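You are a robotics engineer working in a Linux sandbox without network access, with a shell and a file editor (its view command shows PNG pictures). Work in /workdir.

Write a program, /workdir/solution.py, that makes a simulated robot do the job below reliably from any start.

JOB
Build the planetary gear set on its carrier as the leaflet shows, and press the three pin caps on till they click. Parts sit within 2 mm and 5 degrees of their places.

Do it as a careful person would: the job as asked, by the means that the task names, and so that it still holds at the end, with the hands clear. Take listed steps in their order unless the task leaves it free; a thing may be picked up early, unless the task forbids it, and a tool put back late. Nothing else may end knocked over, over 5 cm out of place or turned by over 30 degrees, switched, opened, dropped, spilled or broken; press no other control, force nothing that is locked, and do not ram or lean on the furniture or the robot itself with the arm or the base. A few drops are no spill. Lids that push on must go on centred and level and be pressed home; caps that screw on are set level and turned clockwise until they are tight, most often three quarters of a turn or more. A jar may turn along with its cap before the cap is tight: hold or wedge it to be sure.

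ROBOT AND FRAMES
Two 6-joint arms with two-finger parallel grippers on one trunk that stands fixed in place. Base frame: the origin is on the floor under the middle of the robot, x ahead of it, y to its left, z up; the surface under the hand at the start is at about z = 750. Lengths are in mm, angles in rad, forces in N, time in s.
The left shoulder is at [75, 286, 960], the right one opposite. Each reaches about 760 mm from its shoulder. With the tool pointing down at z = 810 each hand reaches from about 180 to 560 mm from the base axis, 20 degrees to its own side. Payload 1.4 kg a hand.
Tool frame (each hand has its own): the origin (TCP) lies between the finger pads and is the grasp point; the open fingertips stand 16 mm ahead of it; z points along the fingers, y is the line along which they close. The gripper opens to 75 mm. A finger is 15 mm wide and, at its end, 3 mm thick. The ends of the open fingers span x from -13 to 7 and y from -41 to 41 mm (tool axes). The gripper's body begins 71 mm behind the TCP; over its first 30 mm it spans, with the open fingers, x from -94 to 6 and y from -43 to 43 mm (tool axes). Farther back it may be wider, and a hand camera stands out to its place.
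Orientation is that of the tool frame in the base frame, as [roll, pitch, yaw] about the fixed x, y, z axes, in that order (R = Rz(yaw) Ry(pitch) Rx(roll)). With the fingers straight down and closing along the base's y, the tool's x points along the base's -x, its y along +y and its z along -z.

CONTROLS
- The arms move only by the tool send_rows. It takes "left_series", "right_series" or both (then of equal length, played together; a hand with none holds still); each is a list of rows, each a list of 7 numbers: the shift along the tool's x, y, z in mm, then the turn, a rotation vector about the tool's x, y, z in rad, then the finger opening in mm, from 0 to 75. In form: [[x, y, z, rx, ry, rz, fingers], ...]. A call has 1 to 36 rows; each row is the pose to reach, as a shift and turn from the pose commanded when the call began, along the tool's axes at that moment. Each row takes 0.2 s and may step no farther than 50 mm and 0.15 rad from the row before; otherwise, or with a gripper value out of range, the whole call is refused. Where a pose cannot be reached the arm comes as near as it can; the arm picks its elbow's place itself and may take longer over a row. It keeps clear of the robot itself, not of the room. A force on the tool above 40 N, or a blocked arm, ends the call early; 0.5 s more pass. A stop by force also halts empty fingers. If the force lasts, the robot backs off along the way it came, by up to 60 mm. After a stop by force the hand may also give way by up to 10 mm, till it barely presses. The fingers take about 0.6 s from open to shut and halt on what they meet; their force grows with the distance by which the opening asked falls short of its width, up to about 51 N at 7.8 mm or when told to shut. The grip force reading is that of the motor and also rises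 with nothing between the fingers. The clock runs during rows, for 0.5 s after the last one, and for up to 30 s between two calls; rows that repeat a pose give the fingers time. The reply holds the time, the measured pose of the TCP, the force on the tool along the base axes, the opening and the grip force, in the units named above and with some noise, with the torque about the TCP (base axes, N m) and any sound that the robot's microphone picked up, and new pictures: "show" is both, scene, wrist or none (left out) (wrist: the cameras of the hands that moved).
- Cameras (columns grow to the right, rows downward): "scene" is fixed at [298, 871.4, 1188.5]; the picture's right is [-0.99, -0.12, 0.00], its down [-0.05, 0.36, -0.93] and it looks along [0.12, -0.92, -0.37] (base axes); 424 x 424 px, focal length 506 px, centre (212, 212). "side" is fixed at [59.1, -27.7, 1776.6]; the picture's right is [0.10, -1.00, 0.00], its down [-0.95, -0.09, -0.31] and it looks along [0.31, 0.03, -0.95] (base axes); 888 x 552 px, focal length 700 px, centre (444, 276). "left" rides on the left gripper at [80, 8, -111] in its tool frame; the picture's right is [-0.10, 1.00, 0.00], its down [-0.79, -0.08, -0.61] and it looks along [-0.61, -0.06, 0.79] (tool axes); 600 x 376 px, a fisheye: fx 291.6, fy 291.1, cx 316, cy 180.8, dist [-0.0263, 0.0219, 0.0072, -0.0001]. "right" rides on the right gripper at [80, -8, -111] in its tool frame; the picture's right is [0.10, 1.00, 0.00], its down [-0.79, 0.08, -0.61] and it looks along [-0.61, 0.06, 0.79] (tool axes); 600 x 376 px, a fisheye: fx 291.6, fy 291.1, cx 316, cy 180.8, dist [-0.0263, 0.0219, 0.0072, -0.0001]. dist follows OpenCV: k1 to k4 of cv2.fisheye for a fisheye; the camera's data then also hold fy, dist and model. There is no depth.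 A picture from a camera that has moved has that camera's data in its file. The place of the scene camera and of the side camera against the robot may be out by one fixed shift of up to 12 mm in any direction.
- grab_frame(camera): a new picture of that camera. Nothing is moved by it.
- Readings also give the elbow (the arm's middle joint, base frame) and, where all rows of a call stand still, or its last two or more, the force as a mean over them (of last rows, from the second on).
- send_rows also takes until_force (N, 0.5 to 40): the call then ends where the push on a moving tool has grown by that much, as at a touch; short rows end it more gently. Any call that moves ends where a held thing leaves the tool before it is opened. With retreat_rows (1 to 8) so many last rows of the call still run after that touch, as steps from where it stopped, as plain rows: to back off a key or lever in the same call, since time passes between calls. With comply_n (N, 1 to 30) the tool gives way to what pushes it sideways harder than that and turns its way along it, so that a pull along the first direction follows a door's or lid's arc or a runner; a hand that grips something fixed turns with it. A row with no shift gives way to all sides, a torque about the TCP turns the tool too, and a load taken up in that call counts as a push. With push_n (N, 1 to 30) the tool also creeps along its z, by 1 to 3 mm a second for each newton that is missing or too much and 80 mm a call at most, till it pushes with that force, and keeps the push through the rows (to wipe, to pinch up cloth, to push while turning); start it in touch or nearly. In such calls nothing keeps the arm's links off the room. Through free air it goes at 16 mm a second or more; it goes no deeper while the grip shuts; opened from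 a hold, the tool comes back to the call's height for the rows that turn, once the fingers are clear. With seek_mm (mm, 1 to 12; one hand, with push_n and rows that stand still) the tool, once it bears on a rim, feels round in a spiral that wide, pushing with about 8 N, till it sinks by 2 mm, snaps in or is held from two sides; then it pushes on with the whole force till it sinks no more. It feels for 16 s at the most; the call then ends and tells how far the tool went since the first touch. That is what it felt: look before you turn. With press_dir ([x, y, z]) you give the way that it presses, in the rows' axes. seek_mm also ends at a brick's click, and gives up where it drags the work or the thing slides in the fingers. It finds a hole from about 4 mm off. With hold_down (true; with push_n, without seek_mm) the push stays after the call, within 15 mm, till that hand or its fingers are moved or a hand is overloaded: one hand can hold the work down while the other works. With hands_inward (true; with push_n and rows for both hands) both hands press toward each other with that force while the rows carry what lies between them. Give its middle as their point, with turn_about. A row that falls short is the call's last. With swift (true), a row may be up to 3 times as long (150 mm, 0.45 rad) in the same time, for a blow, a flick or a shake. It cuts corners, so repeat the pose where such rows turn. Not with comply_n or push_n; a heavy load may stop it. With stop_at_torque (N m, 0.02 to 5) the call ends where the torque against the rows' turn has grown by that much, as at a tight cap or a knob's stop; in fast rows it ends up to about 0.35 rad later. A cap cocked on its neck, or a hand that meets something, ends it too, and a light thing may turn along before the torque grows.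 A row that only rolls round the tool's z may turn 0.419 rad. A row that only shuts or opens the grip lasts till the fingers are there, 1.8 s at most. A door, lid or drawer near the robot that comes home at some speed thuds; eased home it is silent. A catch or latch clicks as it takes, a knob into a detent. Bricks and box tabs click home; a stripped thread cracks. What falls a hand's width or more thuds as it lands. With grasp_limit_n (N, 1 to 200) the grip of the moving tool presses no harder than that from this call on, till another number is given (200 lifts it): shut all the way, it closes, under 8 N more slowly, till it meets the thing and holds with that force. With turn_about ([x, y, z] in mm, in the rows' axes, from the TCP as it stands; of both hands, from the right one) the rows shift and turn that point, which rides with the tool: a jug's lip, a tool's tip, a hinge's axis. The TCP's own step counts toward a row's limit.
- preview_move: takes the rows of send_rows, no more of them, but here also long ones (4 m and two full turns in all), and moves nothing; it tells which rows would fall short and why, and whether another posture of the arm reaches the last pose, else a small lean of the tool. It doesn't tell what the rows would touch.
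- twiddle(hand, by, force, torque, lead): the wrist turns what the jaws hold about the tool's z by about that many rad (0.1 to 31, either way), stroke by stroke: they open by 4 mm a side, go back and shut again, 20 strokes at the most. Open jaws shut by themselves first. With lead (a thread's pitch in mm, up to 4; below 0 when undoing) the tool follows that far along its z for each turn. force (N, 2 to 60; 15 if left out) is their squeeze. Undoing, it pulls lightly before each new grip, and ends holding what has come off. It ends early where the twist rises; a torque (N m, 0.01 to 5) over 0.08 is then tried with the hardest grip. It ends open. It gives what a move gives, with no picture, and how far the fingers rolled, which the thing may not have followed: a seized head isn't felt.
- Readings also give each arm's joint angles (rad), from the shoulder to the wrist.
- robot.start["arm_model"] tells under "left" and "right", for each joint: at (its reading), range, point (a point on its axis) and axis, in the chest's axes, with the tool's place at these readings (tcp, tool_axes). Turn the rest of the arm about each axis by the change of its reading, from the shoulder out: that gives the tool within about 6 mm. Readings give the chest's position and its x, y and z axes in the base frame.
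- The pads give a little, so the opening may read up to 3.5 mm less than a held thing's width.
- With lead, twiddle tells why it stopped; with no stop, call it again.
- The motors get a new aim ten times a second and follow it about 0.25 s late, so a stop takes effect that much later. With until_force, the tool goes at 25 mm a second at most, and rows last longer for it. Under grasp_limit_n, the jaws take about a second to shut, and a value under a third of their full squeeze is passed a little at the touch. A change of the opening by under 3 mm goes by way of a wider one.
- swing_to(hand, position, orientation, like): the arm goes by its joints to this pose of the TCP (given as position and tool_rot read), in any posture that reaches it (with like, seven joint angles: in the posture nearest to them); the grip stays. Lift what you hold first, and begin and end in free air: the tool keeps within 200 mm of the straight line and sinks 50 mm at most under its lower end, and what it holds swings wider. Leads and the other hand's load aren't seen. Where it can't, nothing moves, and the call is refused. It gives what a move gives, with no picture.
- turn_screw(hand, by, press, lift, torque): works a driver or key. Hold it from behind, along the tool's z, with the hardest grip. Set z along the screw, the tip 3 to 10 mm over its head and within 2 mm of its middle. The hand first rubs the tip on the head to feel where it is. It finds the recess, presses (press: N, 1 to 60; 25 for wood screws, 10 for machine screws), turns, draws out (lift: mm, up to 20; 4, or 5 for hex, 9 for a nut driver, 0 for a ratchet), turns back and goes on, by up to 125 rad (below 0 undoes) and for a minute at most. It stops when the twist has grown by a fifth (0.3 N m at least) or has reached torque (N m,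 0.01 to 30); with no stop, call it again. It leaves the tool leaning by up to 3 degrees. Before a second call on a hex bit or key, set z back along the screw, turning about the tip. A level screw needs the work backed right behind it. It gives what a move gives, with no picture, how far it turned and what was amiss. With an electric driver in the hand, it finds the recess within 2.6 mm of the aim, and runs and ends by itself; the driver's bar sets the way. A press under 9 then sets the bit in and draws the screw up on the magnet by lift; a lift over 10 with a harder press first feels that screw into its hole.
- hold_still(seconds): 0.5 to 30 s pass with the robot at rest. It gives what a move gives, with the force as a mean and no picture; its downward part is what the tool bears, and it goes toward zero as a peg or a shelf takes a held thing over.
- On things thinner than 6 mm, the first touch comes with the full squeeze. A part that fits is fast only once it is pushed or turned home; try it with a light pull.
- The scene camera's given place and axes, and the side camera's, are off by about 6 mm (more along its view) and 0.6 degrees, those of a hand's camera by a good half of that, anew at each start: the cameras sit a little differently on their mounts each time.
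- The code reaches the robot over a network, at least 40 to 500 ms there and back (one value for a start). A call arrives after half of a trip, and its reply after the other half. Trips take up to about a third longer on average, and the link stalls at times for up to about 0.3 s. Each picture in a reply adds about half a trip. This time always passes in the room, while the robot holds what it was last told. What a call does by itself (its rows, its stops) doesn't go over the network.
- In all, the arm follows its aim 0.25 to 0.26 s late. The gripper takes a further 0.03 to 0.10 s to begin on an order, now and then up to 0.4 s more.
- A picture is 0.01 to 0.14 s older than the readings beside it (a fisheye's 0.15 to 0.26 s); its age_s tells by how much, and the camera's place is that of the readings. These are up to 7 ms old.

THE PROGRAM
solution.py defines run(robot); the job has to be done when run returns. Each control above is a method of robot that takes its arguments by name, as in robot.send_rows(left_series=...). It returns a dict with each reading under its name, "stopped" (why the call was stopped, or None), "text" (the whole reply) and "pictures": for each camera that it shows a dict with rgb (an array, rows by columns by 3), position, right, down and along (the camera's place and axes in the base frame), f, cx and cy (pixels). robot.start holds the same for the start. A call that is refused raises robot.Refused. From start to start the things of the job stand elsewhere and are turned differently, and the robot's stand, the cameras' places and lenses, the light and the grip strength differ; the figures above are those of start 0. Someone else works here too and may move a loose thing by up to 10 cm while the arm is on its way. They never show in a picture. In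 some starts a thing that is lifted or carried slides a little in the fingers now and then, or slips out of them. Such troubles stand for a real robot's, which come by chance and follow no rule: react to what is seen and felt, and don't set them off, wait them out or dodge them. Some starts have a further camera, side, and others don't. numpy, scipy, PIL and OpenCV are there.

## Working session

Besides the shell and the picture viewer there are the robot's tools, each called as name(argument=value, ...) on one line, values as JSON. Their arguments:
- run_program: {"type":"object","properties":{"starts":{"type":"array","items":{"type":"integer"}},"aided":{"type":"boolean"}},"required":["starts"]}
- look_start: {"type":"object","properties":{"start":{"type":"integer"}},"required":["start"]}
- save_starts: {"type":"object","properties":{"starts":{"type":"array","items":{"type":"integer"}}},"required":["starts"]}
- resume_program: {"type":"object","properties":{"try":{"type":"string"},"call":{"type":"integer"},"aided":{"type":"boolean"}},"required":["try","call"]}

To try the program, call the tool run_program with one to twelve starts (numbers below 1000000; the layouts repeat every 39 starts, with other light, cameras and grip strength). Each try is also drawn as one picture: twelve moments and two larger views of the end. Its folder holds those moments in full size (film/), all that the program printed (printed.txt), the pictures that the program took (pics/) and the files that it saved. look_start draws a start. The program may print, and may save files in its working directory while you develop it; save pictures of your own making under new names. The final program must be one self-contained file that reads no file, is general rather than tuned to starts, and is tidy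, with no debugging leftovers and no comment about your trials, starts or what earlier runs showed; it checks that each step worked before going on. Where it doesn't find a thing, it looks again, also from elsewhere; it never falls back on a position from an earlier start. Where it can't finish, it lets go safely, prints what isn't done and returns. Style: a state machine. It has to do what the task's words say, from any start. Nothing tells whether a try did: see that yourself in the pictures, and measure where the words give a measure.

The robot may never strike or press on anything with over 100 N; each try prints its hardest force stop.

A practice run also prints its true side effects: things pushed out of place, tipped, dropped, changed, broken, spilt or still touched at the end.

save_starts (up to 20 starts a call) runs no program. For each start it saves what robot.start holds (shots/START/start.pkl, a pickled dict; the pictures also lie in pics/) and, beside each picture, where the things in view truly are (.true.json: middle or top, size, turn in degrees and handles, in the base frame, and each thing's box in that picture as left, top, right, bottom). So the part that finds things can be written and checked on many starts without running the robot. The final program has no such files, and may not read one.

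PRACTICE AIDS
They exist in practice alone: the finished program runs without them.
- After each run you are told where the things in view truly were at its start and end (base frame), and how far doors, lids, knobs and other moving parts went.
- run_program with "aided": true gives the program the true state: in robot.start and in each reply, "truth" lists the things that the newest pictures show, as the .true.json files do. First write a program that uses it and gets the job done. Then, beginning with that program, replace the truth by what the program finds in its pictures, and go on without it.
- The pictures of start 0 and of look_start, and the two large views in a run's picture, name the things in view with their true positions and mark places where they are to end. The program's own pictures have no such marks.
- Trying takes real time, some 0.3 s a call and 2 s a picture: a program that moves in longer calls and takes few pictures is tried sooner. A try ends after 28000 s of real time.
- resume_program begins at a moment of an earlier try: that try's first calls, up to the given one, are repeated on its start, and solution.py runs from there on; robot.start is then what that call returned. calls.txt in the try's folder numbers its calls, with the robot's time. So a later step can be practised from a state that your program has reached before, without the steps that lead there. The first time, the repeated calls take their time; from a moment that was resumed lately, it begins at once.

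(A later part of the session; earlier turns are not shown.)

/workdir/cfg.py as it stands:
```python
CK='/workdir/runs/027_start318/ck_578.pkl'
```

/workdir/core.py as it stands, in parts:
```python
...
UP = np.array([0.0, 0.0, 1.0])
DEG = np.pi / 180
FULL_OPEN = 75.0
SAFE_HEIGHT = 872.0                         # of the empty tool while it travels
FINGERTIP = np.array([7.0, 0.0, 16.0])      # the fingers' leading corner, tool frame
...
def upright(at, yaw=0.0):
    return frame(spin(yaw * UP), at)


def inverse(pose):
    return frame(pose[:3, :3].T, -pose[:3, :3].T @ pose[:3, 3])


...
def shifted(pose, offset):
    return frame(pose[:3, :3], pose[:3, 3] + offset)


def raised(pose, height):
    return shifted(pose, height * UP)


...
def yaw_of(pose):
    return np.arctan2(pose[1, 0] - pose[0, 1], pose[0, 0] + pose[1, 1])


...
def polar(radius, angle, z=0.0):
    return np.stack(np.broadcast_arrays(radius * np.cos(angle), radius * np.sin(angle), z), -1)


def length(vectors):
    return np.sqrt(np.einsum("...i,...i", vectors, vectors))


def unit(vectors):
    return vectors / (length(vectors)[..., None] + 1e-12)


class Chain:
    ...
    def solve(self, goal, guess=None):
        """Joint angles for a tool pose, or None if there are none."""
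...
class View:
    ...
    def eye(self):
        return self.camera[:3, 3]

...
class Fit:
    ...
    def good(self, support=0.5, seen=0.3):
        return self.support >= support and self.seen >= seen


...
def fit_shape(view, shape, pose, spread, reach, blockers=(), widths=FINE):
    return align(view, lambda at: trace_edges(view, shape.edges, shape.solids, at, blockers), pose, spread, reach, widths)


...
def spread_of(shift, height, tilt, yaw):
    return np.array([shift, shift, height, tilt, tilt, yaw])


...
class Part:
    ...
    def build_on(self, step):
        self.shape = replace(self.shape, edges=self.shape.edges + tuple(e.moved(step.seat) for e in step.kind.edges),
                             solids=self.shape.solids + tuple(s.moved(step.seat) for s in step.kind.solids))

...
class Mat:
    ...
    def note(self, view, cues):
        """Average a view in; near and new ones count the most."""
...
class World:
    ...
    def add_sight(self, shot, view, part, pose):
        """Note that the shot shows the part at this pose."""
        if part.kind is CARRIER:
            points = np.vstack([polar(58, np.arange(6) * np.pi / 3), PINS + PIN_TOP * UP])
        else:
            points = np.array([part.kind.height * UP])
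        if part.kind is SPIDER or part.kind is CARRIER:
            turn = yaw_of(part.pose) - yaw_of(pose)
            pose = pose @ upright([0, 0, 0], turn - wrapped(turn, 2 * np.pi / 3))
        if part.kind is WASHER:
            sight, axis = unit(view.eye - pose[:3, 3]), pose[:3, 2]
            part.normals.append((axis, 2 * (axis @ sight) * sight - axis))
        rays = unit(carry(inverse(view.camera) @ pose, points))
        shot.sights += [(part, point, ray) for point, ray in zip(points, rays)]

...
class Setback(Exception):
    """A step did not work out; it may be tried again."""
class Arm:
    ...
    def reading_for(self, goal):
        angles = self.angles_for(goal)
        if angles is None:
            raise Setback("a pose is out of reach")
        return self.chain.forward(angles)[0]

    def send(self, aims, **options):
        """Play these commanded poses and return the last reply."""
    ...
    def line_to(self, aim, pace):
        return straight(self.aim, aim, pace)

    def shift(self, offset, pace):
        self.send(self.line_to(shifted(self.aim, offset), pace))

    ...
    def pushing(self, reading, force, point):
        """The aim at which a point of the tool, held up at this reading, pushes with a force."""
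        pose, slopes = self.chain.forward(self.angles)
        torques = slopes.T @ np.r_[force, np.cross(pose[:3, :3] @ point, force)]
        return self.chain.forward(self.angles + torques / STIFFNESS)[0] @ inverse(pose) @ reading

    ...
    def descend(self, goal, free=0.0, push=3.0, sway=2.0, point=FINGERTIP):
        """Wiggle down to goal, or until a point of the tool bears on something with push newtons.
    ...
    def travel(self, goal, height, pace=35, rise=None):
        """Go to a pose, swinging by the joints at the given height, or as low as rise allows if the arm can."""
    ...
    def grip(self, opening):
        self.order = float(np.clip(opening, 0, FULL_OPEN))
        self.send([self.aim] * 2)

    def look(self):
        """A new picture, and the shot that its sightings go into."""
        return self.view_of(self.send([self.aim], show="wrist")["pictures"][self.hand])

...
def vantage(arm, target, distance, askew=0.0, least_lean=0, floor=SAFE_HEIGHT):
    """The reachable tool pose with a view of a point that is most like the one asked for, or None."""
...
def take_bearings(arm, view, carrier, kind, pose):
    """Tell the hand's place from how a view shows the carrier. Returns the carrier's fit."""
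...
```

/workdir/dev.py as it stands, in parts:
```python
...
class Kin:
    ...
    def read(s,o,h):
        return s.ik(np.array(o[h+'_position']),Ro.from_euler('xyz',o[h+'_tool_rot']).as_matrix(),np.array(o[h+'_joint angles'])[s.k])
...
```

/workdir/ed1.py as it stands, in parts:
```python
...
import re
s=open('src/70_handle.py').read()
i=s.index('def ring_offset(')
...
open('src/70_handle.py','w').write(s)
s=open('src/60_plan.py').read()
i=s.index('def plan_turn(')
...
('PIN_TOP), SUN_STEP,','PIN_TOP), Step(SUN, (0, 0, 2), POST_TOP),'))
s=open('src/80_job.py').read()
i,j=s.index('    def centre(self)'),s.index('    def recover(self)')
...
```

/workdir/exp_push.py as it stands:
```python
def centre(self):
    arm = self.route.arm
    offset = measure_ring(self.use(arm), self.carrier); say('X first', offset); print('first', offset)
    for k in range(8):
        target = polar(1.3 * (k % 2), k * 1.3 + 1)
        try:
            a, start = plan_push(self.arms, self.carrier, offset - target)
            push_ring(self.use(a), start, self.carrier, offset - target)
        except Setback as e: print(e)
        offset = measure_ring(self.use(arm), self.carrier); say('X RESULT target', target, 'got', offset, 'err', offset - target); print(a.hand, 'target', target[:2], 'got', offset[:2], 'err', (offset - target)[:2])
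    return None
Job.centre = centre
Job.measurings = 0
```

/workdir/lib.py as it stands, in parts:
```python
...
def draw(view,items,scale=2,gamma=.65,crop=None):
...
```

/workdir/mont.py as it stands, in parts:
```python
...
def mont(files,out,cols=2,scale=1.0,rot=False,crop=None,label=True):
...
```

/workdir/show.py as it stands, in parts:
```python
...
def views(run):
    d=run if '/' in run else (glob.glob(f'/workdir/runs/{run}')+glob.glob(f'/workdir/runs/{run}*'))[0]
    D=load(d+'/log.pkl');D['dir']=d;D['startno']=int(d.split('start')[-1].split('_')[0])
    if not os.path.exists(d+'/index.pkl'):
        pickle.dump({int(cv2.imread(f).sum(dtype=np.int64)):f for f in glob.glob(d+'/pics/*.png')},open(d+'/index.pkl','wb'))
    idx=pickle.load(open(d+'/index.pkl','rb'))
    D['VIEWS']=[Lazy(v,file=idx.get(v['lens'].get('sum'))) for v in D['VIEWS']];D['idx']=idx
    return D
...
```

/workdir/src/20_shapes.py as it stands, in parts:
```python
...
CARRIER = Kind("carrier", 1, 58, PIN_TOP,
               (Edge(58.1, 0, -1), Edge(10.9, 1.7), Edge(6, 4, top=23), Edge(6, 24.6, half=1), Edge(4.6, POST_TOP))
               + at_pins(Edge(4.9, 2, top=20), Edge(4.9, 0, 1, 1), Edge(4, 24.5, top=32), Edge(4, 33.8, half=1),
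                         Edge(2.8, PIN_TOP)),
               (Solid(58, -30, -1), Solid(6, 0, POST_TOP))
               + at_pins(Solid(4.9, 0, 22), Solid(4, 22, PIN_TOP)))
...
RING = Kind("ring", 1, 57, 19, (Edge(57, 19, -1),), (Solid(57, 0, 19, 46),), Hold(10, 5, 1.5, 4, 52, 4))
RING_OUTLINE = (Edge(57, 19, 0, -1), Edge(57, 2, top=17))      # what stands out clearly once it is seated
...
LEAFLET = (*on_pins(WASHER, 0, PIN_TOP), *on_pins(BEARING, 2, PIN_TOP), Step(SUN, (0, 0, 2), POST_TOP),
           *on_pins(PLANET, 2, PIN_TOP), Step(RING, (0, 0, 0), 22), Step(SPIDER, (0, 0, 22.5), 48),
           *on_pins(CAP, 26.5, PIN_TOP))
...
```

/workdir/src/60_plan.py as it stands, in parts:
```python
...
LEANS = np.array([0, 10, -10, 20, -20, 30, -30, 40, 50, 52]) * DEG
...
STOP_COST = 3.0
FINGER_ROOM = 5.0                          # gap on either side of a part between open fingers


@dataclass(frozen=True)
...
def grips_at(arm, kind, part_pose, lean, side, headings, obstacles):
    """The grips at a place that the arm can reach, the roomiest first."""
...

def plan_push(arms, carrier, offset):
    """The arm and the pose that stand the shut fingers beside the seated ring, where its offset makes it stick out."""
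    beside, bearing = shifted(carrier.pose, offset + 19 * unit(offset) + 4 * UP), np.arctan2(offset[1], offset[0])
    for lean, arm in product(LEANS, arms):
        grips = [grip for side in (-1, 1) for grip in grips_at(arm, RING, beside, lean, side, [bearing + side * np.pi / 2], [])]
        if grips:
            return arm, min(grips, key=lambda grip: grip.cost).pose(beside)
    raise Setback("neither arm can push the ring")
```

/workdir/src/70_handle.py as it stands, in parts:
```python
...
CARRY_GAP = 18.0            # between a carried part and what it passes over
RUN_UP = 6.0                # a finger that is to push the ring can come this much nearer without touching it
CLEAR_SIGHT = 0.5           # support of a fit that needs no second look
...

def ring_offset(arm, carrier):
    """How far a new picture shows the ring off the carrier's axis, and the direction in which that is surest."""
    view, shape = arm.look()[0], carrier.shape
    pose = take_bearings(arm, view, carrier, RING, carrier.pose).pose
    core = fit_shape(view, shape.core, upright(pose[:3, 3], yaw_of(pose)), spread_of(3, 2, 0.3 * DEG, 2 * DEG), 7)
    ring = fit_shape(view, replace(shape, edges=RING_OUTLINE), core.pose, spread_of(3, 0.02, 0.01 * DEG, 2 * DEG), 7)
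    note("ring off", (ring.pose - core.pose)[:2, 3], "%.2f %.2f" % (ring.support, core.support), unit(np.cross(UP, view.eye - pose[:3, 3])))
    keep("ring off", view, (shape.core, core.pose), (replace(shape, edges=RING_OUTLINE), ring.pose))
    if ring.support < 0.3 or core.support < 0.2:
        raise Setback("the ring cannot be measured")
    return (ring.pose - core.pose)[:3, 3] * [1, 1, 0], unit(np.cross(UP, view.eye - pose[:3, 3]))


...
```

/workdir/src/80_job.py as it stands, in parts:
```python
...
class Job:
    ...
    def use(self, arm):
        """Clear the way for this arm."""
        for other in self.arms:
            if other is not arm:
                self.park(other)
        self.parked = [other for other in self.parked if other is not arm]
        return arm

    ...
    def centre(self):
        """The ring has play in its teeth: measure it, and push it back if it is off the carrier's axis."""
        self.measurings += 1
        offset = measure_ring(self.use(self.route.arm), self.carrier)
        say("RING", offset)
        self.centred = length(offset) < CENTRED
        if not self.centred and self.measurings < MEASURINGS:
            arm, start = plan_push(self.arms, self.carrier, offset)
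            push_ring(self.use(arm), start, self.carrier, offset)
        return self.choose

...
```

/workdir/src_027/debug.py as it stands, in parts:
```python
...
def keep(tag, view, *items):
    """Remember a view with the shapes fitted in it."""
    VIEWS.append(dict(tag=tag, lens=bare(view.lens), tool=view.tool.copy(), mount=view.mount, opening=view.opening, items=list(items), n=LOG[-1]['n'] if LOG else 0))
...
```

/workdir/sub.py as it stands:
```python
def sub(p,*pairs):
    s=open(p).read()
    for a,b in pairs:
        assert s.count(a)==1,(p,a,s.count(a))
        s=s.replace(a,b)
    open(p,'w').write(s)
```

```bash
cd /workdir && grep -v descend runs/028_start318/notes.txt | head -150 | cut -c1-150; python3 show.py runs/028_start318 n:1-40 3
```

```text
0 STATE choose
0 STATE centre
580 carrier [0.85 1.12 1.51] [ 0.04 -0.32 -0.24] 0.33 0.48
580 ring off [1.88 0.86] 0.67 0.34 [ 0.16 -0.99  0.  ]
582 carrier [0.96 0.25 0.39] [ 0.64 -0.65  0.16] 0.37 0.48
582 ring off [2.22 1.29] 0.82 0.46 [-0.99 -0.16  0.  ]
582 * X first [2.19 0.98 0.  ]
584 carrier [2.16 1.04 0.59] [ 0.4  -0.64  0.62] 0.38 0.42
589 carrier [ 0.17 -0.08  0.41] [-0.06 -0.08  0.39] 0.40 0.40
589 ring off [0.51 0.25] 0.62 0.42 [-0.98  0.2   0.  ]
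591 carrier [-0.23 -1.02  0.4 ] [-0.02  0.03 -0.14] 0.39 0.39
591 ring off [0.55 0.16] 0.62 0.42 [-0.98  0.18  0.  ]
591 left 2.48 gap 7.7 lead 1.9 [ 2.6 -0.7 -0.2]
593 carrier [-0.28 -0.2  -0.25] [ 0.07 -0.    0.01] 0.40 0.38
593 ring off [ 0.89 -0.91] 0.67 0.41 [-0.99  0.17  0.  ]
593 left 3.15 gap 5.7 lead 1.5 [ 1.9 -0.6  0.6]
595 carrier [-0.03 -0.2  -0.21] [-0.01 -0.06  0.07] 0.39 0.38
595 ring off [ 1.04 -0.93] 0.79 0.41 [-0.99  0.15  0.  ]
595 left 3.34 gap 3.5 lead 1.1 [ 1.4 -0.4  0.6]
597 carrier [-0.01 -0.42 -0.03] [-0.11 -0.02  0.12] 0.38 0.37
597 ring off [ 0.8  -0.98] 0.83 0.41 [-0.99  0.15  0.  ]
597 left 3.07 gap 2.3 lead 1.7 [ 1.9 -0.2 -0.2]
599 carrier [-0.15  0.18  0.01] [ 0.06 -0.03  0.04] 0.41 0.37
599 ring off [ 0.91 -0.94] 0.70 0.47 [-0.99  0.14  0.  ]
599 left 3.18 gap 1.5 lead 2.8 [ 2.4 -0.1  0.1]
601 carrier [-0.26 -0.3   0.08] [-0.09 -0.05  0.16] 0.43 0.37
601 ring off [ 0.85 -1.11] 0.74 0.45 [-0.99  0.14  0.  ]
601 left 3.16 gap 1.5 lead 4.5 [ 1.1 -0.4 -0.5]
603 carrier [-0.18  0.01  0.25] [-0.05  0.03 -0.01] 0.41 0.37
603 ring off [ 0.96 -1.02] 0.67 0.46 [-0.99  0.14  0.  ]
603 left 3.26 gap 1.5 lead 6.3 [ 2.5 -0.1 -0.5]
605 carrier [-0.19 -0.14 -0.25] [ 0.03  0.12 -0.16] 0.39 0.37
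605 ring off [ 0.95 -1.08] 0.60 0.42 [-0.99  0.13  0.  ]
605 left 3.27 gap 1.4 lead 8.1 [ 2.7 -0.7 -0.8]
607 carrier [-0.   -0.22  0.01] [-0.04 -0.02  0.01] 0.41 0.38
607 ring off [ 1.  -0.9] 0.73 0.46 [-0.99  0.13  0.  ]
607 left 3.28 gap 1.4 lead 9.9 [ 2.6  0.  -0.3]
609 carrier [-0.18 -0.17  0.12] [-0.04 -0.    0.05] 0.41 0.37
609 ring off [ 0.91 -1.04] 0.69 0.44 [-0.99  0.12  0.  ]
609 left 3.21 gap 1.4 lead 11.7 [ 2.2  0.2 -1.1]
611 carrier [-0.08 -0.16 -0.07] [-0.07 -0.03  0.1 ] 0.40 0.37
611 ring off [ 0.85 -1.  ] 0.67 0.44 [-0.99  0.12  0.  ]
611 left 3.13 gap 1.4 lead 13.5 [ 3.5  0.2 -2.3]
613 carrier [-0.06 -0.18  0.37] [ 0.06  0.   -0.13] 0.38 0.37
613 ring off [ 0.73 -0.83] 0.71 0.43 [-0.99  0.11  0.  ]
613 left 2.94 gap 1.1 lead 15.1 [ 3.6 -0.7 -1.2]
619 carrier [-0.31 -0.91  1.18] [ 0.53 -0.52 -0.36] 0.36 0.49
619 ring off [1.59 1.52] 0.70 0.38 [ 0.14 -0.99  0.  ]
621 carrier [0.12 0.41 0.93] [ 0.85 -0.39 -0.07] 0.35 0.49
621 ring off [1.51 1.33] 0.80 0.40 [-0.99 -0.15  0.  ]
621 * X RESULT target [0. 0. 0.] got [1.51 1.47 0.  ] err [1.51 1.47 0.  ]
623 carrier [2.19 0.58 0.57] [ 0.28 -0.54  0.5 ] 0.39 0.45
630 carrier [0.03 0.21 0.36] [ 0.1   0.09 -0.06] 0.41 0.44
630 ring off [0.2  0.93] 0.53 0.42 [-0.91  0.42  0.  ]
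632 carrier [-0.29 -0.67  0.68] [-0.1   0.04 -0.1 ] 0.38 0.41
632 ring off [ 0.85 -0.54] 0.59 0.41 [-0.93  0.38  0.  ]
632 left 3.94 gap 7.2 lead 0.1 [ 1.9 -0.6 -0.1]
634 carrier [-0.12 -0.18  0.05] [-0.08 -0.08  0.1 ] 0.36 0.41
634 ring off [ 1.17 -0.49] 0.75 0.42 [-0.93  0.37  0.  ]
634 left 4.28 gap 6.1 lead 0.8 [ 1.2 -0.7 -0.3]
636 carrier [-0.25 -0.12 -0.4 ] [-0.02 -0.04  0.21] 0.37 0.40
636 ring off [ 1.03 -0.57] 0.73 0.41 [-0.93  0.36  0.  ]
636 left 4.16 gap 4.1 lead 0.6 [ 2.3 -1.  -0.2]
638 carrier [-0.13 -0.41  0.19] [ 0.09  0.1  -0.05] 0.40 0.40
638 ring off [ 1.07 -0.62] 0.70 0.45 [-0.93  0.36  0.  ]
638 left 4.22 gap 2.5 lead 0.8 [ 1.9 -0.9 -0.3]
640 carrier [-0.05 -0.09 -0.09] [-0.08 -0.13 -0.12] 0.39 0.39
640 ring off [ 0.98 -0.43] 0.67 0.42 [-0.94  0.34  0.  ]
640 left 4.03 gap 1.2 lead 1.3 [ 2.3 -0.1 -0.1]
642 carrier [-0.14 -0.34 -0.13] [-0.06  0.07 -0.1 ] 0.37 0.39
642 ring off [ 0.99 -0.75] 0.67 0.41 [-0.94  0.34  0.  ]
642 left 4.21 gap 1.3 lead 3.2 [ 1.7 -1.2 -0.1]
644 carrier [-0.16 -0.05  0.12] [-0.08 -0.09  0.1 ] 0.37 0.39
644 ring off [ 1.05 -0.51] 0.70 0.40 [-0.94  0.33  0.  ]
644 left 4.15 gap 1.1 lead 4.9 [ 3.2 -1.4 -0.2]
646 carrier [-0.26 -0.26 -0.07] [-0.04  0.14 -0.05] 0.40 0.39
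646 ring off [ 0.67 -0.79] 0.73 0.40 [-0.94  0.33  0.  ]
646 left 3.87 gap 1.2 lead 6.7 [ 2.7 -0.4 -0.4]
648 carrier [ 0.04 -0.11 -0.18] [ 0.05 -0.01 -0.04] 0.39 0.39
648 ring off [ 0.95 -0.3 ] 0.70 0.39 [-0.94  0.33  0.  ]
648 left 3.92 gap 1.3 lead 8.8 [ 3.  -1.  -1.3]
650 carrier [-0.24 -0.03  0.  ] [-0.01 -0.04 -0.03] 0.38 0.39
650 ring off [ 0.87 -0.39] 0.76 0.43 [-0.95  0.32  0.  ]
650 left 3.88 gap 1.2 lead 10.5 [ 3.5 -0.1 -0.8]
652 carrier [-0.12 -0.11  0.15] [-0.06 -0.02  0.3 ] 0.37 0.39
652 ring off [ 0.7  -0.78] 0.70 0.42 [-0.95  0.32  0.  ]
652 left 3.89 gap 1.3 lead 12.3 [ 3.7 -0.6 -0.8]
654 carrier [-0.19 -0.34 -0.08] [-0.04  0.03  0.02] 0.38 0.39
654 ring off [ 0.71 -0.88] 0.58 0.39 [-0.95  0.32  0.  ]
654 left 3.96 gap 1.2 lead 14.1 [ 4.4  0.8 -0.7]
660 carrier [-0.57 -0.87  1.04] [ 0.48 -0.35 -0.09] 0.41 0.49
660 ring off [1.97 1.11] 0.79 0.38 [ 0.12 -0.99  0.  ]
662 carrier [0.91 0.48 0.65] [ 0.6  -0.44  0.41] 0.36 0.48
662 ring off [2.1  1.24] 0.80 0.42 [-0.99 -0.16  0.  ]
662 * X RESULT target [-0.87  0.97  0.  ] got [2.09 1.14 0.  ] err [2.95 0.18 0.  ]
664 carrier [1.94 0.88 0.35] [ 0.39 -0.64  0.58] 0.40 0.42
669 carrier [-0.13 -0.57  0.35] [0.02 0.05 0.24] 0.42 0.41
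669 ring off [0.29 0.25] 0.68 0.43 [-0.99  0.13  0.  ]
671 carrier [-0.11 -0.72  0.34] [-0.04 -0.02  0.04] 0.42 0.39
671 ring off [ 0.33 -0.05] 0.70 0.45 [-0.99  0.1   0.  ]
671 left 2.49 gap 7.2 lead -0.2 [ 1.7 -0.6 -0.4]
673 carrier [-0.15 -0.02 -0.04] [-0.05  0.    0.11] 0.39 0.38
673 ring off [ 0.15 -0.03] 0.70 0.41 [-1.    0.09  0.  ]
673 left 2.26 gap 5.3 lead -0.3 [ 2.3 -0.2  0.3]
675 carrier [-0.11 -0.12 -0.06] [ 0.   -0.08  0.01] 0.41 0.38
675 ring off [0.54 0.03] 0.64 0.41 [-1.    0.09  0.  ]
675 left 2.73 gap 4.5 lead 0.7 [ 1.5 -0.9 -0.2]
677 carrier [-0.   -0.06 -0.17] [ 0.04 -0.01 -0.05] 0.45 0.38
677 ring off [0.43 0.56] 0.67 0.45 [-1.    0.08  0.  ]
677 left 2.51 gap 2.3 lead 0.4 [ 0.6  0.4 -0.2]
679 carrier [-0.24 -0.23  0.  ] [-0.1   0.    0.04] 0.45 0.38
679 ring off [0.1  0.12] 0.77 0.43 [-1.    0.06  0.  ]
679 left 2.18 gap 1.5 lead 1.3 [ 1.9 -0.6 -0.3]
681 carrier [-0.03  0.13  0.04] [-0.01 -0.    0.1 ] 0.45 0.38
681 ring off [-0.02  0.71] 0.67 0.42 [-1.    0.06  0.  ]
681 left 1.92 gap 1.5 lead 3.4 [2.6 0.5 0.2]
683 carrier [-0.03 -0.63  0.13] [-0.01 -0.03  0.04] 0.45 0.37
683 ring off [ 0.61 -0.07] 0.68 0.42 [-1.    0.06  0.  ]
683 left 2.83 gap 1.4 lead 4.9 [ 2.5 -0.4 -0.4]
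685 carrier [-0.1  -0.15 -0.04] [-0.08 -0.01  0.03] 0.43 0.38
685 ring off [ 0.78 -0.96] 0.68 0.43 [-1.    0.06  0.  ]
685 left 3.19 gap 1.5 lead 6.7 [ 2.1 -0.8 -0.2]
687 carrier [-0.07  0.16  0.19] [-0.01 -0.02  0.03] 0.44 0.38
687 ring off [0.45 0.14] 0.74 0.45 [-1.    0.05  0.  ]
687 left 2.60 gap 1.4 lead 8.7 [ 3.2  0.5 -0.8]
689 carrier [-0.48 -0.12  0.02] [-0.07 -0.    0.04] 0.45 0.37
689 ring off [ 0.41 -0.24] 0.64 0.45 [-1.    0.05  0.  ]
689 left 2.61 gap 1.5 lead 10.3 [ 3.9 -0.4 -0.8]
691 carrier [ 0.47 -0.27  0.19] [-0.01  0.    0.14] 0.43 0.38
691 ring off [0.36 0.28] 0.70 0.41 [-1.    0.05  0.  ]
691 left 2.47 gap 1.4 lead 12.4 [3.1 0.1 0.1]
693 carrier [-0.13 -0.    0.  ] [ 0.04 -0.01 -0.04] 0.43 0.38
693 ring off [0.36 0.36] 0.70 0.42 [-1.    0.05  0.  ]
693 left 2.45 gap 1.4 lead 14.3 [ 2.9  0.1 -0.8]
699 carrier [-0.56 -0.85  1.17] [ 0.55 -0.49 -0.27] 0.40 0.49
699 ring off [1.48 1.44] 0.70 0.45 [ 0.14 -0.99  0.  ]
701 carrier [0.79 0.07 0.1 ] [ 0.5  -0.39  0.25] 0.36 0.48
701 ring off [1.91 1.16] 0.90 0.40 [-0.99 -0.17  0.  ]
701 * X RESULT target [-0. -0.  0.] got [1.8  1.42 0.  ] err [1.8  1.42 0.  ]
703 carrier [1.33 1.64 0.68] [ 0.4 -0.3  0.1] 0.42 0.46
708 carrier [-0.22 -0.54  0.3 ] [-0.06 -0.18  0.16] 0.43 0.41
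708 ring off [1.88 1.06] 0.81 0.45 [-0.94 -0.34  0.  ]
710 carrier [-1.12 -1.33  0.3 ] [-0.13  0.1  -0.27] 0.41 0.41
710 ring off [1.38 1.33] 0.66 0.41 [-0.94 -0.35  0.  ]
710 left 2.62 gap 10.8 lead 1.8 [-0.9  0.2  0.2]
712 carrier [ 0.08 -0.29 -0.37] [-0.07  0.09 -0.22] 0.44 0.41
712 ring off [1.59 1.53] 0.63 0.46 [-0.93 -0.36  0.  ]
712 left 2.97 gap 9.4 lead 2.2 [-0.6  0.2  0.1]
714 carrier [-0.08  0.   -0.06] [ 0.08 -0.02  0.05] 0.40 0.41
714 ring off [1.6  1.83] 0.72 0.46 [-0.93 -0.38  0.  ]
0Traceback (most recent call last):
  File "/workdir/show.py", line 27, in <module>
    print(len(V));mont(ims,'/workdir/v/a.png',cols=max(1,min(len(ims),1700//ims[0].shape[1])))
                                                                            ~~~^^^
IndexError: list index out of range
```

```bash
cd /workdir && python3 show.py runs/028_start318 n:580,582,589,597,613,708 3 full; grep -v "descend\|carrier" runs/028_start318/notes.txt | sed -n '95,330p' | grep "left\|RESULT" | cut -c1-100 | awk 'NR%2==0 || /RESULT/' | head -60
```

```text
6
716 left 3.28 gap 4.2 lead 1.2 [-0.1  0.4 -0.5]
720 left 3.03 gap 0.7 lead 1.7 [0.2 1.1 0. ]
724 left 2.29 gap 0.4 lead 4.8 [0.2 0.  0.4]
728 left 2.38 gap 0.3 lead 7.8 [ 0.6  0.5 -0.4]
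732 left 1.61 gap 0.3 lead 11.0 [-0.7  1.9 -0.7]
740 * X RESULT target [ 0.24 -1.28  0.  ] got [1.87 0.95 0.  ] err [1.63 2.23 0.  ]
750 left 2.48 gap 9.5 lead 2.1 [ 1.6 -0.6  0.1]
754 left 2.45 gap 4.5 lead 1.1 [ 1.6 -0.8  0.3]
758 left 2.34 gap 1.2 lead 1.6 [ 1.6  0.2 -0.6]
762 left 1.85 gap 1.1 lead 5.0 [ 3.3 -0.1 -0.4]
766 left 1.60 gap 1.0 lead 8.3 [ 3.   0.  -0.2]
770 left 1.35 gap 0.9 lead 11.1 [ 2.9  1.2 -0.6]
780 * X RESULT target [ 0. -0.  0.] got [1.48 1.08 0.  ] err [1.48 1.08 0.  ]
791 left 3.09 gap 2.5 lead 0.1 [ 2.2 -0.9 -0.1]
795 left 2.96 gap 0.6 lead 1.5 [ 2.4 -1.8 -0.5]
799 left 2.87 gap 0.2 lead 5.0 [ 3.1 -2.  -0.3]
803 left 2.93 gap 0.2 lead 8.6 [ 4.1  0.3 -1.4]
807 left 2.66 gap 0.2 lead 12.3 [ 3.9 -1.3 -0.7]
811 left 2.65 gap -0.1 lead 16.0 [ 3.8  0.  -1.8]
819 * X RESULT target [0.45 1.22 0.  ] got [1.64 0.97 0.  ] err [ 1.19 -0.25  0.  ]
829 left 2.11 gap 7.5 lead 0.5 [ 1.7 -0.3  0.4]
833 left 1.98 gap 4.7 lead 1.2 [ 0.4  0.  -0.4]
837 left 1.69 gap 1.5 lead 1.3 [ 2.2 -0.4 -0.3]
841 left 1.51 gap 1.4 lead 4.6 [ 1.3 -0.5 -1.1]
845 left 1.40 gap 1.3 lead 7.9 [ 2.7 -0.2  0.5]
849 left 1.99 gap 1.4 lead 10.2 [ 2.7  0.2 -0.8]
859 * X RESULT target [-0.  0.  0.] got [1.58 1.03 0.  ] err [1.58 1.03 0.  ]
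869 left 3.26 gap 7.3 lead 1.9 [ 1.3 -0.6  0.7]
873 left 3.13 gap 2.5 lead 0.7 [ 2.5 -0.1 -0.1]
877 left 3.33 gap 0.2 lead 2.1 [ 1.6 -0.6  0. ]
881 left 3.63 gap 0.1 lead 5.7 [ 2.3 -0.5 -0.5]
885 left 2.96 gap -0.1 lead 9.1 [3.3 0.1 0.4]
889 left 3.74 gap -0.2 lead 12.7 [ 3.1  0.6 -0.6]
897 * X RESULT target [-1.01 -0.81  0.  ] got [1.67 0.72 0.  ] err [2.68 1.54 0.  ]
```

View /workdir/v/a.png

```text
read_image /workdir/v/a.png failed: ret.returncode=1, ret.stderr=b'convert: the picture is 1800x4860 pixels; each side may be at most 4096\n'
```

```bash
cd /workdir && cat > show2.py <<'EOF'
from show import *
a=sys.argv;V=views(a[1])['VIEWS'];ns=list(map(int,a[2].split(',')));crop=tuple(map(int,a[3].split(',')));sc=int(a[4])
ims=[]
for v in V:
    if v['n'] in ns and v['file']:
        im=draw(v['view'],[] if 'raw' in a else v['items'],sc,crop=crop);cv2.putText(im,'%d %s'%(v['n'],v['tag']),(3,14),0,.5,(0,255,255));ims.append(im)
print(len(ims));mont(ims,'/workdir/v/a.png',cols=max(1,min(len(ims),1900//ims[0].shape[1])))
EOF
python3 show2.py runs/028_start318 589,613,708,671 250,0,560,260 3
```

```text
4
```

View /workdir/v/a.png

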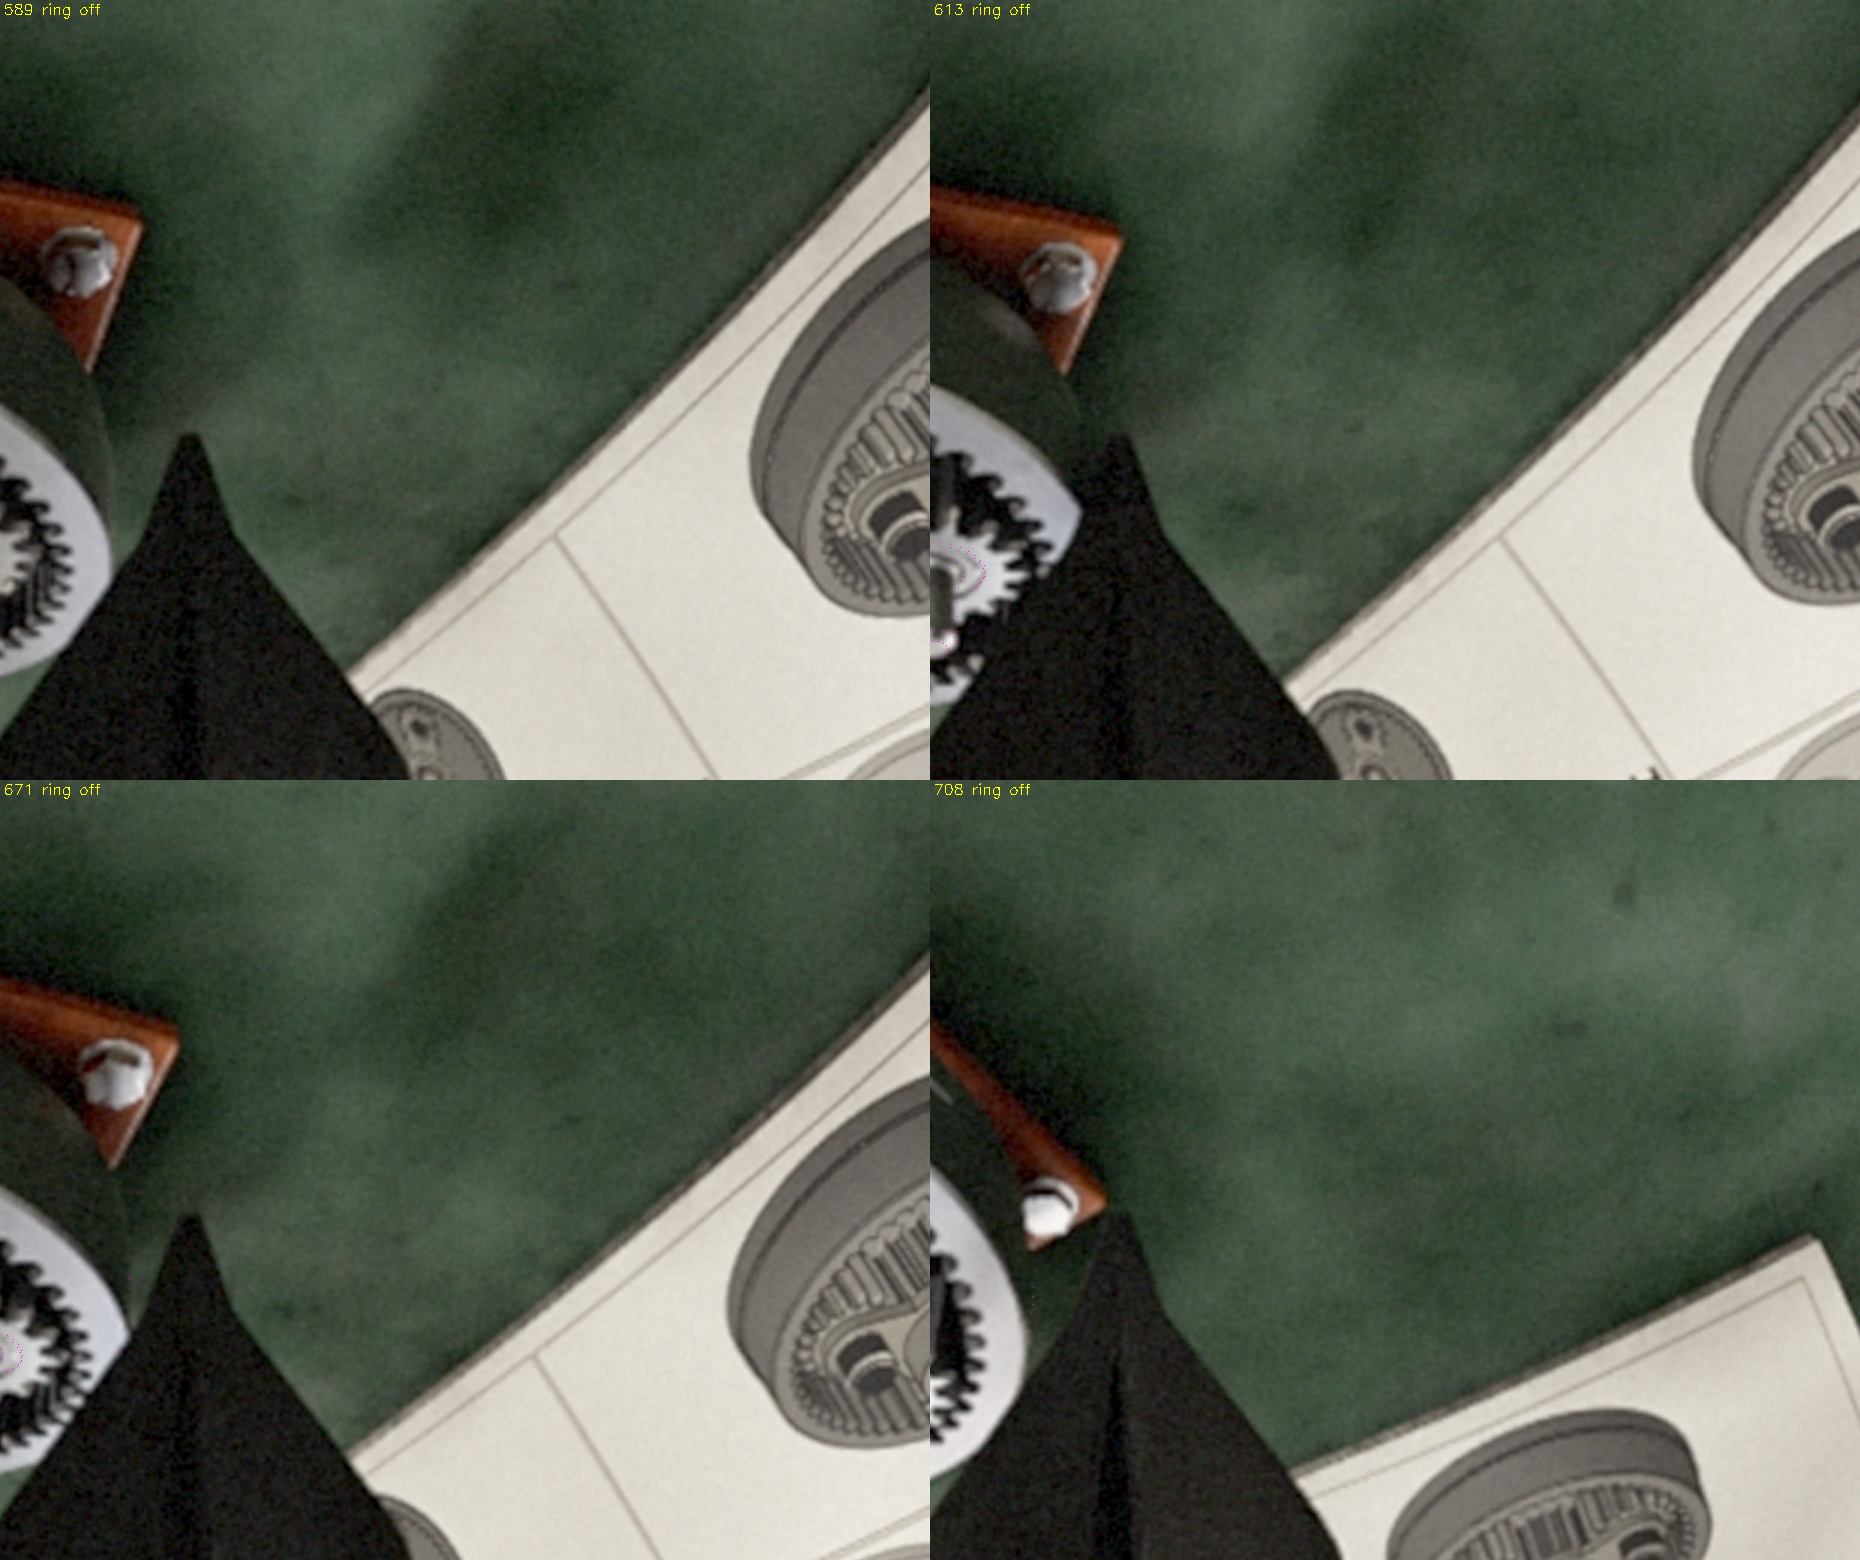

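```bash
cd /workdir && grep -h "pushed" runs/025*/notes.txt | head -8; cat > depth.py <<'EOF'
from show import *
D=views('/workdir/runs/028_start318');V=[v for v in D['VIEWS'] if v['tag']=='ring off' and v['file']]
c=Part(CARRIER,np.eye(4))
for s in LEAFLET[:11]: c.build_on(s)
SH=c.shape
row=[];prev=None
for v in V:
    view=v['view'];core=v['items'][0][1]
    if view.opening>20:
        if row: print(*row,sep='\n');print();row=[]
        prev=None;continue
    way=view.tool[:3,1]*np.sign(view.tool[:3,1]@(core-view.tool)[:3,3]);way=unit(way*[1,1,0])
    a=(view.tool-core)[:3,3]@way
    start=core if prev is None else view.tool@prev
    f=fit_shape(view,SH.core,start,spread_of(3,.3,.1*DEG,.5*DEG),7);prev=inverse(view.tool)@f.pose
    r=fit_shape(view,replace(SH,edges=RING.edges),f.pose,spread_of(3,.02,.01*DEG,2*DEG),7)
    if not row: row=['','','','']
    row[0]+=' %6.2f'%a;row[1]+=' %6.2f'%((view.tool-f.pose)[:3,3]@way);row[2]+=' %6.2f'%((r.pose-f.pose)[:3,3]@way);row[3]+=' %6.2f'%((view.tool-r.pose)[:3,3]@way)
EOF
OMP_NUM_THREADS=1 timeout 500 python3 depth.py
```

```text
543 pushed [-4.41  0.32 -5.87] way [0.95 0.32 0.  ] lead [-30.24  -6.87   0.37] [-1.2  2.3 -2.1]
557 pushed [-0.77  3.13 -3.9 ] way [ 0.73 -0.68  0.  ] lead [-28.22  30.66  -4.72] [ 7.6 -6.8 -1.1]
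521 pushed [ 2.56 -1.45  2.64] way [-0.93  0.36  0.  ] lead [ 29.88 -16.65  12.52] [-6.2  3.5 -0.1]
559 pushed [ 5.38 -1.71  2.92] way [-0.64  0.77  0.  ] lead [ 23.58 -19.5    8.67] [-4.2  3.8  0.2]
572 pushed [-5.19  4.65 -4.33] way [ 0.39 -0.92  0.  ] lead [-22.24  39.55  -2.76] [ 0.  -6.3 -1.3]
586 pushed [ 6.49 -1.36  3.85] way [-0.74  0.67  0.  ] lead [ 39.64 -25.41  15.93] [-5.6  5.8  0.6]
601 pushed [-6.68  3.34 -5.99] way [ 0.53 -0.85  0.  ] lead [-36.94  49.07  -1.63] [ 8.5 -9.5 -1.7]
497 pushed [ 2.55 -2.89  0.77] way [-1.    0.04  0.  ] lead [31.95 -3.48  8.44] [-6.7  0.9 -0.3]
 -72.50 -70.10 -67.59 -65.01 -64.03 -63.30 -63.27 -63.14 -63.15 -63.10 -63.03 -63.11 -62.78
 -72.52 -76.36 -75.16 -73.51 -73.28 -72.95 -72.98 -70.24 -67.73 -67.70 -68.04 -68.29 -68.92
  -1.71  -2.38  -4.76  -5.78  -4.96  -4.91  -4.89  -0.19   3.17   3.78   4.49   4.65   4.56
 -70.81 -73.99 -70.41 -67.73 -68.33 -68.04 -68.09 -70.05 -70.90 -71.48 -72.52 -72.94 -73.48

 -74.45 -69.12 -68.12 -65.91 -64.07 -62.87 -62.76 -62.78 -62.98 -63.01 -63.10 -62.88 -62.69
 -74.43 -77.48 -75.95 -73.29 -71.92 -70.37 -71.15 -71.26 -71.78 -72.41 -72.99 -73.08 -72.55
  -1.19  -0.31   2.60  -2.39   0.24  -1.65  -0.99  -0.72   0.97  -0.21  -0.32   0.41   2.49
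 -73.24 -77.17 -78.55 -70.90 -72.15 -68.72 -70.16 -70.54 -72.75 -72.21 -72.67 -73.50 -75.04

 -74.69 -68.84 -66.99 -66.13 -63.95 -63.12 -63.21 -63.18 -63.19 -63.23 -63.36 -63.16 -63.14
 -74.72 -76.46 -75.45 -74.33 -72.57 -69.43 -68.72 -69.40 -69.49 -70.12 -70.77 -71.02 -70.72
  -1.19   0.92  -0.19   1.28   1.19  -3.57  -2.94  -2.86  -2.39  -1.38  -1.51  -1.98  -0.89
 -73.52 -77.38 -75.26 -75.60 -73.75 -65.86 -65.77 -66.54 -67.10 -68.74 -69.26 -69.04 -69.83

 -75.36 -72.73 -71.33 -69.47 -66.16 -64.36 -62.46 -62.10 -62.12 -62.12 -62.02 -62.07 -62.02
 -75.36 -74.67 -72.69 -70.95 -67.61 -66.31 -64.67 -64.13 -63.93 -64.14 -64.38 -64.60 -64.45
  -2.00  -1.66  -1.68  -2.02  -2.06  -1.55  -1.75  -1.31  -0.79  -0.31   0.24   0.81   1.11
 -73.35 -73.01 -71.01 -68.93 -65.54 -64.76 -62.92 -62.82 -63.14 -63.83 -64.62 -65.41 -65.56

 -74.12 -71.13 -67.76 -66.41 -63.60 -62.81 -62.72 -62.82 -62.63 -62.60 -62.59 -62.64 -62.53
 -74.14 -70.67 -73.45 -72.82 -69.06 -68.17 -67.36 -67.61 -67.93 -67.67 -68.20 -68.42 -68.97
  -1.41   2.40  -0.13  -1.10  -0.39   0.91   1.77   2.49   2.82   3.54   3.96   4.06   4.24
 -72.74 -73.07 -73.32 -71.72 -68.67 -69.08 -69.13 -70.10 -70.76 -71.21 -72.16 -72.48 -73.22

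 -72.24 -66.23 -63.87 -62.13 -62.20 -62.52 -62.17 -61.77 -61.86 -61.66 -61.77 -61.57 -61.31
 -72.11 -73.13 -73.46 -72.75 -71.03 -70.26 -70.10 -68.23 -67.49 -66.34 -65.63 -64.82 -64.52
  -1.61  -3.76  -1.14  -1.20  -5.85  -5.19  -3.76  -0.41   0.02   3.12   5.10   3.45   2.81
 -70.49 -69.37 -72.33 -71.55 -65.18 -65.07 -66.34 -67.83 -67.51 -69.45 -70.74 -68.27 -67.33

 -74.25 -69.26 -66.80 -66.48 -64.17 -63.10 -63.14 -63.27 -63.22 -63.18 -63.19 -63.16 -63.47
 -74.26 -72.85 -73.67 -73.18 -72.61 -71.68 -71.85 -71.40 -71.34 -71.28 -70.12 -70.08 -70.38
  -1.20   0.08  -0.45  -0.22  -1.59  -0.09  -2.62  -1.32  -0.55  -0.58   0.18  -3.58  -3.66
 -73.06 -72.93 -73.22 -72.96 -71.02 -71.60 -69.23 -70.07 -70.78 -70.70 -70.31 -66.49 -66.72

 -73.57 -71.15 -69.06 -66.14 -64.25 -62.44 -61.95 -61.96 -61.92 -61.72 -61.77 -61.65 -61.64
 -73.62 -71.49 -69.70 -66.56 -64.64 -62.94 -62.55 -62.16 -62.22 -62.33 -62.28 -62.44 -62.61
  -0.88  -0.66  -0.54  -0.83  -1.42  -0.47  -0.07   0.17   0.69   0.68   0.80   1.65   2.27
 -72.74 -70.83 -69.16 -65.73 -63.22 -62.47 -62.49 -62.34 -62.91 -63.02 -63.08 -64.09 -64.88
```

```bash
cd /workdir && cat > ed2.py <<'EOF'
from sub import sub
s=open('src/70_handle.py').read()
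i=s.index('def ring_offset(')
s=s[:i]+'''def sight_core(arm, carrier):
    """A new view, and the carrier's pose in it by what lies within the ring."""
    view = arm.look()[0]
    pose = take_bearings(arm, view, carrier, RING, carrier.pose).pose
    core = fit_shape(view, carrier.shape.core, upright(pose[:3, 3], yaw_of(pose)), spread_of(3, 2, 0.3 * DEG, 2 * DEG), 7)
    keep("core", view, (carrier.shape.core, core.pose, "%.2f" % core.support))
    if core.support < 0.2:
        raise Setback("the gears do not show clearly")
    return view, core.pose


def measure_ring(arm, carrier):
    """The ring's offset from the carrier's axis, from two views; each is surest across its line of sight."""
    weights, total = np.zeros((3, 3)), np.zeros(3)
    for askew in (45, -45):
        pose = vantage(arm, carrier.pose[:3, 3] + RING.height * UP, 220, askew * DEG)
        if pose is not None:
            arm.travel(pose, SAFE_HEIGHT)
            view, core = sight_core(arm, carrier)
            ring = fit_shape(view, replace(carrier.shape, edges=RING_OUTLINE), core, spread_of(3, 0.02, 0.01 * DEG, 2 * DEG), 7)
            across = unit(np.cross(UP, view.eye - core[:3, 3]))
            note("ring off", (ring.pose - core)[:2, 3], "%.2f" % ring.support, across); keep("ring off", view, (carrier.shape.core, core), (replace(carrier.shape, edges=RING_OUTLINE), ring.pose))
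            weight = (np.outer(across, across) + 0.3 * np.eye(3)) * ring.good(0.3, 0.2)
            weights, total = weights + weight, total + weight @ (ring.pose - core)[:3, 3]
    if not weights.any():
        raise Setback("there is no clear view of the ring")
    return np.linalg.solve(weights, total) * [1, 1, 0]


def push_ring(arm, start, carrier, shift):
    """Push the ring along with the back of a finger, ever harder, but never aiming farther on than it has yet to go."""
    way, arm.order = unit(shift), 0.0
    arm.travel(raised(start, 28), SAFE_HEIGHT)
    take_bearings(arm, arm.look()[0], carrier, RING, carrier.pose)
    if arm.descend(start, sway=1.5) > 5:
        raise Setback("the fingers met something beside the ring")
    back, touch = arm.aim, arm.reading_for(shifted(start, RUN_UP * way))
    softness, force, places = (arm.pushing(touch, way, FINGERTIP) - touch)[:3, 3] @ way, 1.2, []
    while force < PUSH_LIMIT:
        arm.send(arm.line_to(arm.pushing(touch, force * way, FINGERTIP), 2))
        view, core = sight_core(arm, carrier)
        places.append((view.tool - core)[:3, 3] @ way)
        left = length(shift) - (places[-1] - np.median(places[:3]))
        note("force %.1f" % force, "place %.2f" % places[-1], "left %.2f" % left, "lead %.1f" % ((arm.aim - arm.reading)[:3, 3] @ way), arm.force)
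        if left < 0.3:
            break
        force += np.clip(left, 0.8, 2.5) / softness
    arm.send(arm.line_to(back, 4))
    arm.shift(40 * UP, 8)
    arm.grip(FULL_OPEN)
'''
s=s.replace('RUN_UP = 6.0                # a finger that is to push the ring can come this much nearer without touching it','PUSH_LIMIT = 7.0            # and on the side of the ring')
open('src/70_handle.py','w').write(s)
s=open('src/60_plan.py').read()
i=s.index('def plan_push(')
s=s[:i]+'''def plan_push(arms, carrier, offset):
    """How to undo most of the seated ring's offset: the arm, the pose that stands its shut fingers beside it, the shift."""
    for askew, lean, arm in product(np.array([0, 20, -20, 40, -40]) * DEG, LEANS, arms):
        bearing = np.arctan2(offset[1], offset[0]) + askew
        beside = shifted(carrier.pose, offset + polar(RUN_UP + 11, bearing, 4))
        grips = [grip for side in (-1, 1) for grip in grips_at(arm, RING, beside, lean, side, [bearing + side * np.pi / 2], [])]
        if grips:
            return arm, min(grips, key=lambda grip: grip.cost).pose(beside), polar(-length(offset) * np.cos(askew), bearing)
    raise Setback("neither arm can push the ring")
'''
s=s.replace('''open fingers
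''','''open fingers
RUN_UP = 8.0                               # gap between the ring and a finger that is about to push it
''',1)
open('src/60_plan.py','w').write(s)
sub('src/80_job.py',('''            arm, start = plan_push(self.arms, self.carrier, offset)
            push_ring(self.use(arm), start, self.carrier, offset)''','''            arm, start, shift = plan_push(self.arms, self.carrier, offset)
            push_ring(self.use(arm), start, self.carrier, shift)'''))
sub('exp_push.py',('a, start = plan','a, start, shift = plan'),('start, self.carrier, offset - target)','start, self.carrier, shift)'),('range(8)','range(6)'))
EOF
python3 ed2.py; sed -n 1,14p src/70_handle.py; ./build.sh dev_run.py cfg.py exp_push.py
```

```text
# ---------------------------------------------------------------- handling a part

SEATED = 4.0                # a part that stops this near its seat is on it
SNAP_LIMIT = 17.0           # the hardest push on a cap
CARRY_GAP = 18.0            # between a carried part and what it passes over
PUSH_LIMIT = 7.0            # and on the side of the ring
CLEAR_SIGHT = 0.5           # support of a fit that needs no second look
ATTEMPTS = ((0, 0, 0), (0, 0, 1), (2, 0, -1), (-2, 0, 0.5), (0, 1.5, -0.5), (0, -1.5, 0))   # ahead, aside, share of the twist


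@dataclass
class Load:
```

resume_program(try="runs/027_start318", call=578)

```text
start 318: the program ran to its end; ended at 1831 s after 272 calls; force stops 0; side effects: none; picture: runs/029_start318/film.png
truly, at the start (base frame, mm): pinion washer middle [488.0, -117.0, 751.0], turned -74.0 degrees; needle bearing middle [238.0, 40.0, 760.0], turned 97.0 degrees; planet pinion middle [436.0, -169.0, 760.0], turned -110.0 degrees; pinion washer middle [312.0, -197.0, 751.0], turned -83.0 degrees; needle bearing middle [353.0, 138.0, 760.0], turned 47.0 degrees; planet pinion middle [431.0, 125.0, 760.0], turned -2.0 degrees; pinion washer middle [410.0, -229.0, 751.0], turned -85.0 degrees; needle bearing middle [454.0, -73.0, 760.0], turned 62.0 degrees; planet pinion middle [508.0, -183.0, 760.0], turned 104.0 degrees; sun pinion middle [528.0, 167.0, 773.0], turned 95.0 degrees; ring gear middle [410.0, 250.0, 759.0], turned 171.0 degrees; carrier spider middle [319.0, -14.0, 758.0], turned -118.0 degrees; pin cap middle [564.0, -99.0, 755.0], turned 148.0 degrees; pin cap middle [257.0, -190.0, 755.0], turned -76.0 degrees; pin cap middle [567.0, -251.0, 755.0], turned -100.0 degrees; planet carrier middle [445.0, 15.0, 786.0], turned -90.0 degrees
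truly, at the end (base frame, mm): needle bearing middle [473.0, 32.0, 792.0], turned 86.0 degrees; planet pinion middle [472.0, 32.0, 792.0], turned -104.0 degrees; needle bearing middle [416.0, 31.0, 792.0], turned 33.0 degrees; planet pinion middle [416.0, 31.0, 792.0], turned 41.0 degrees; needle bearing middle [444.0, -18.0, 792.0], turned 162.0 degrees; planet pinion middle [443.0, -18.0, 792.0], turned 173.0 degrees; sun pinion middle [445.0, 15.0, 805.0], turned 85.0 degrees; ring gear middle [445.0, 16.0, 789.0], turned 102.0 degrees; carrier spider middle [319.0, -14.0, 758.0], turned -118.0 degrees; pin cap middle [564.0, -99.0, 755.0], turned 148.0 degrees; pin cap middle [257.0, -190.0, 755.0], turned -76.0 degrees; pin cap middle [567.0, -251.0, 755.0], turned -100.0 degrees; planet carrier middle [444.0, 15.0, 786.0], turned -90.0 degrees; red plug middle [310.0, -462.0, 758.0], turned 0.0 degrees; yellow plug middle [355.0, -462.0, 758.0], turned 0.0 degrees; blue plug middle [400.0, -462.0, 758.0], turned 0.0 degrees
first [ 1.99  1.19 -0.  ]
left target [0. 0.] got [1.48 0.63] err [1.48 0.63]
left target [-0.87  0.97] got [1.19 1.24] err [2.05 0.28]
left target [-0. -0.] got [ 0.14 -1.5 ] err [ 0.14 -1.5 ]
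right target [ 0.24 -1.28] got [ 0.34 -1.3 ] err [ 0.09 -0.02]
right target [ 0. -0.] got [0.43 0.15] err [0.43 0.15]
right target [0.45 1.22] got [0.66 0.47] err [ 0.21 -0.75]
left to do 4 real 1267
```

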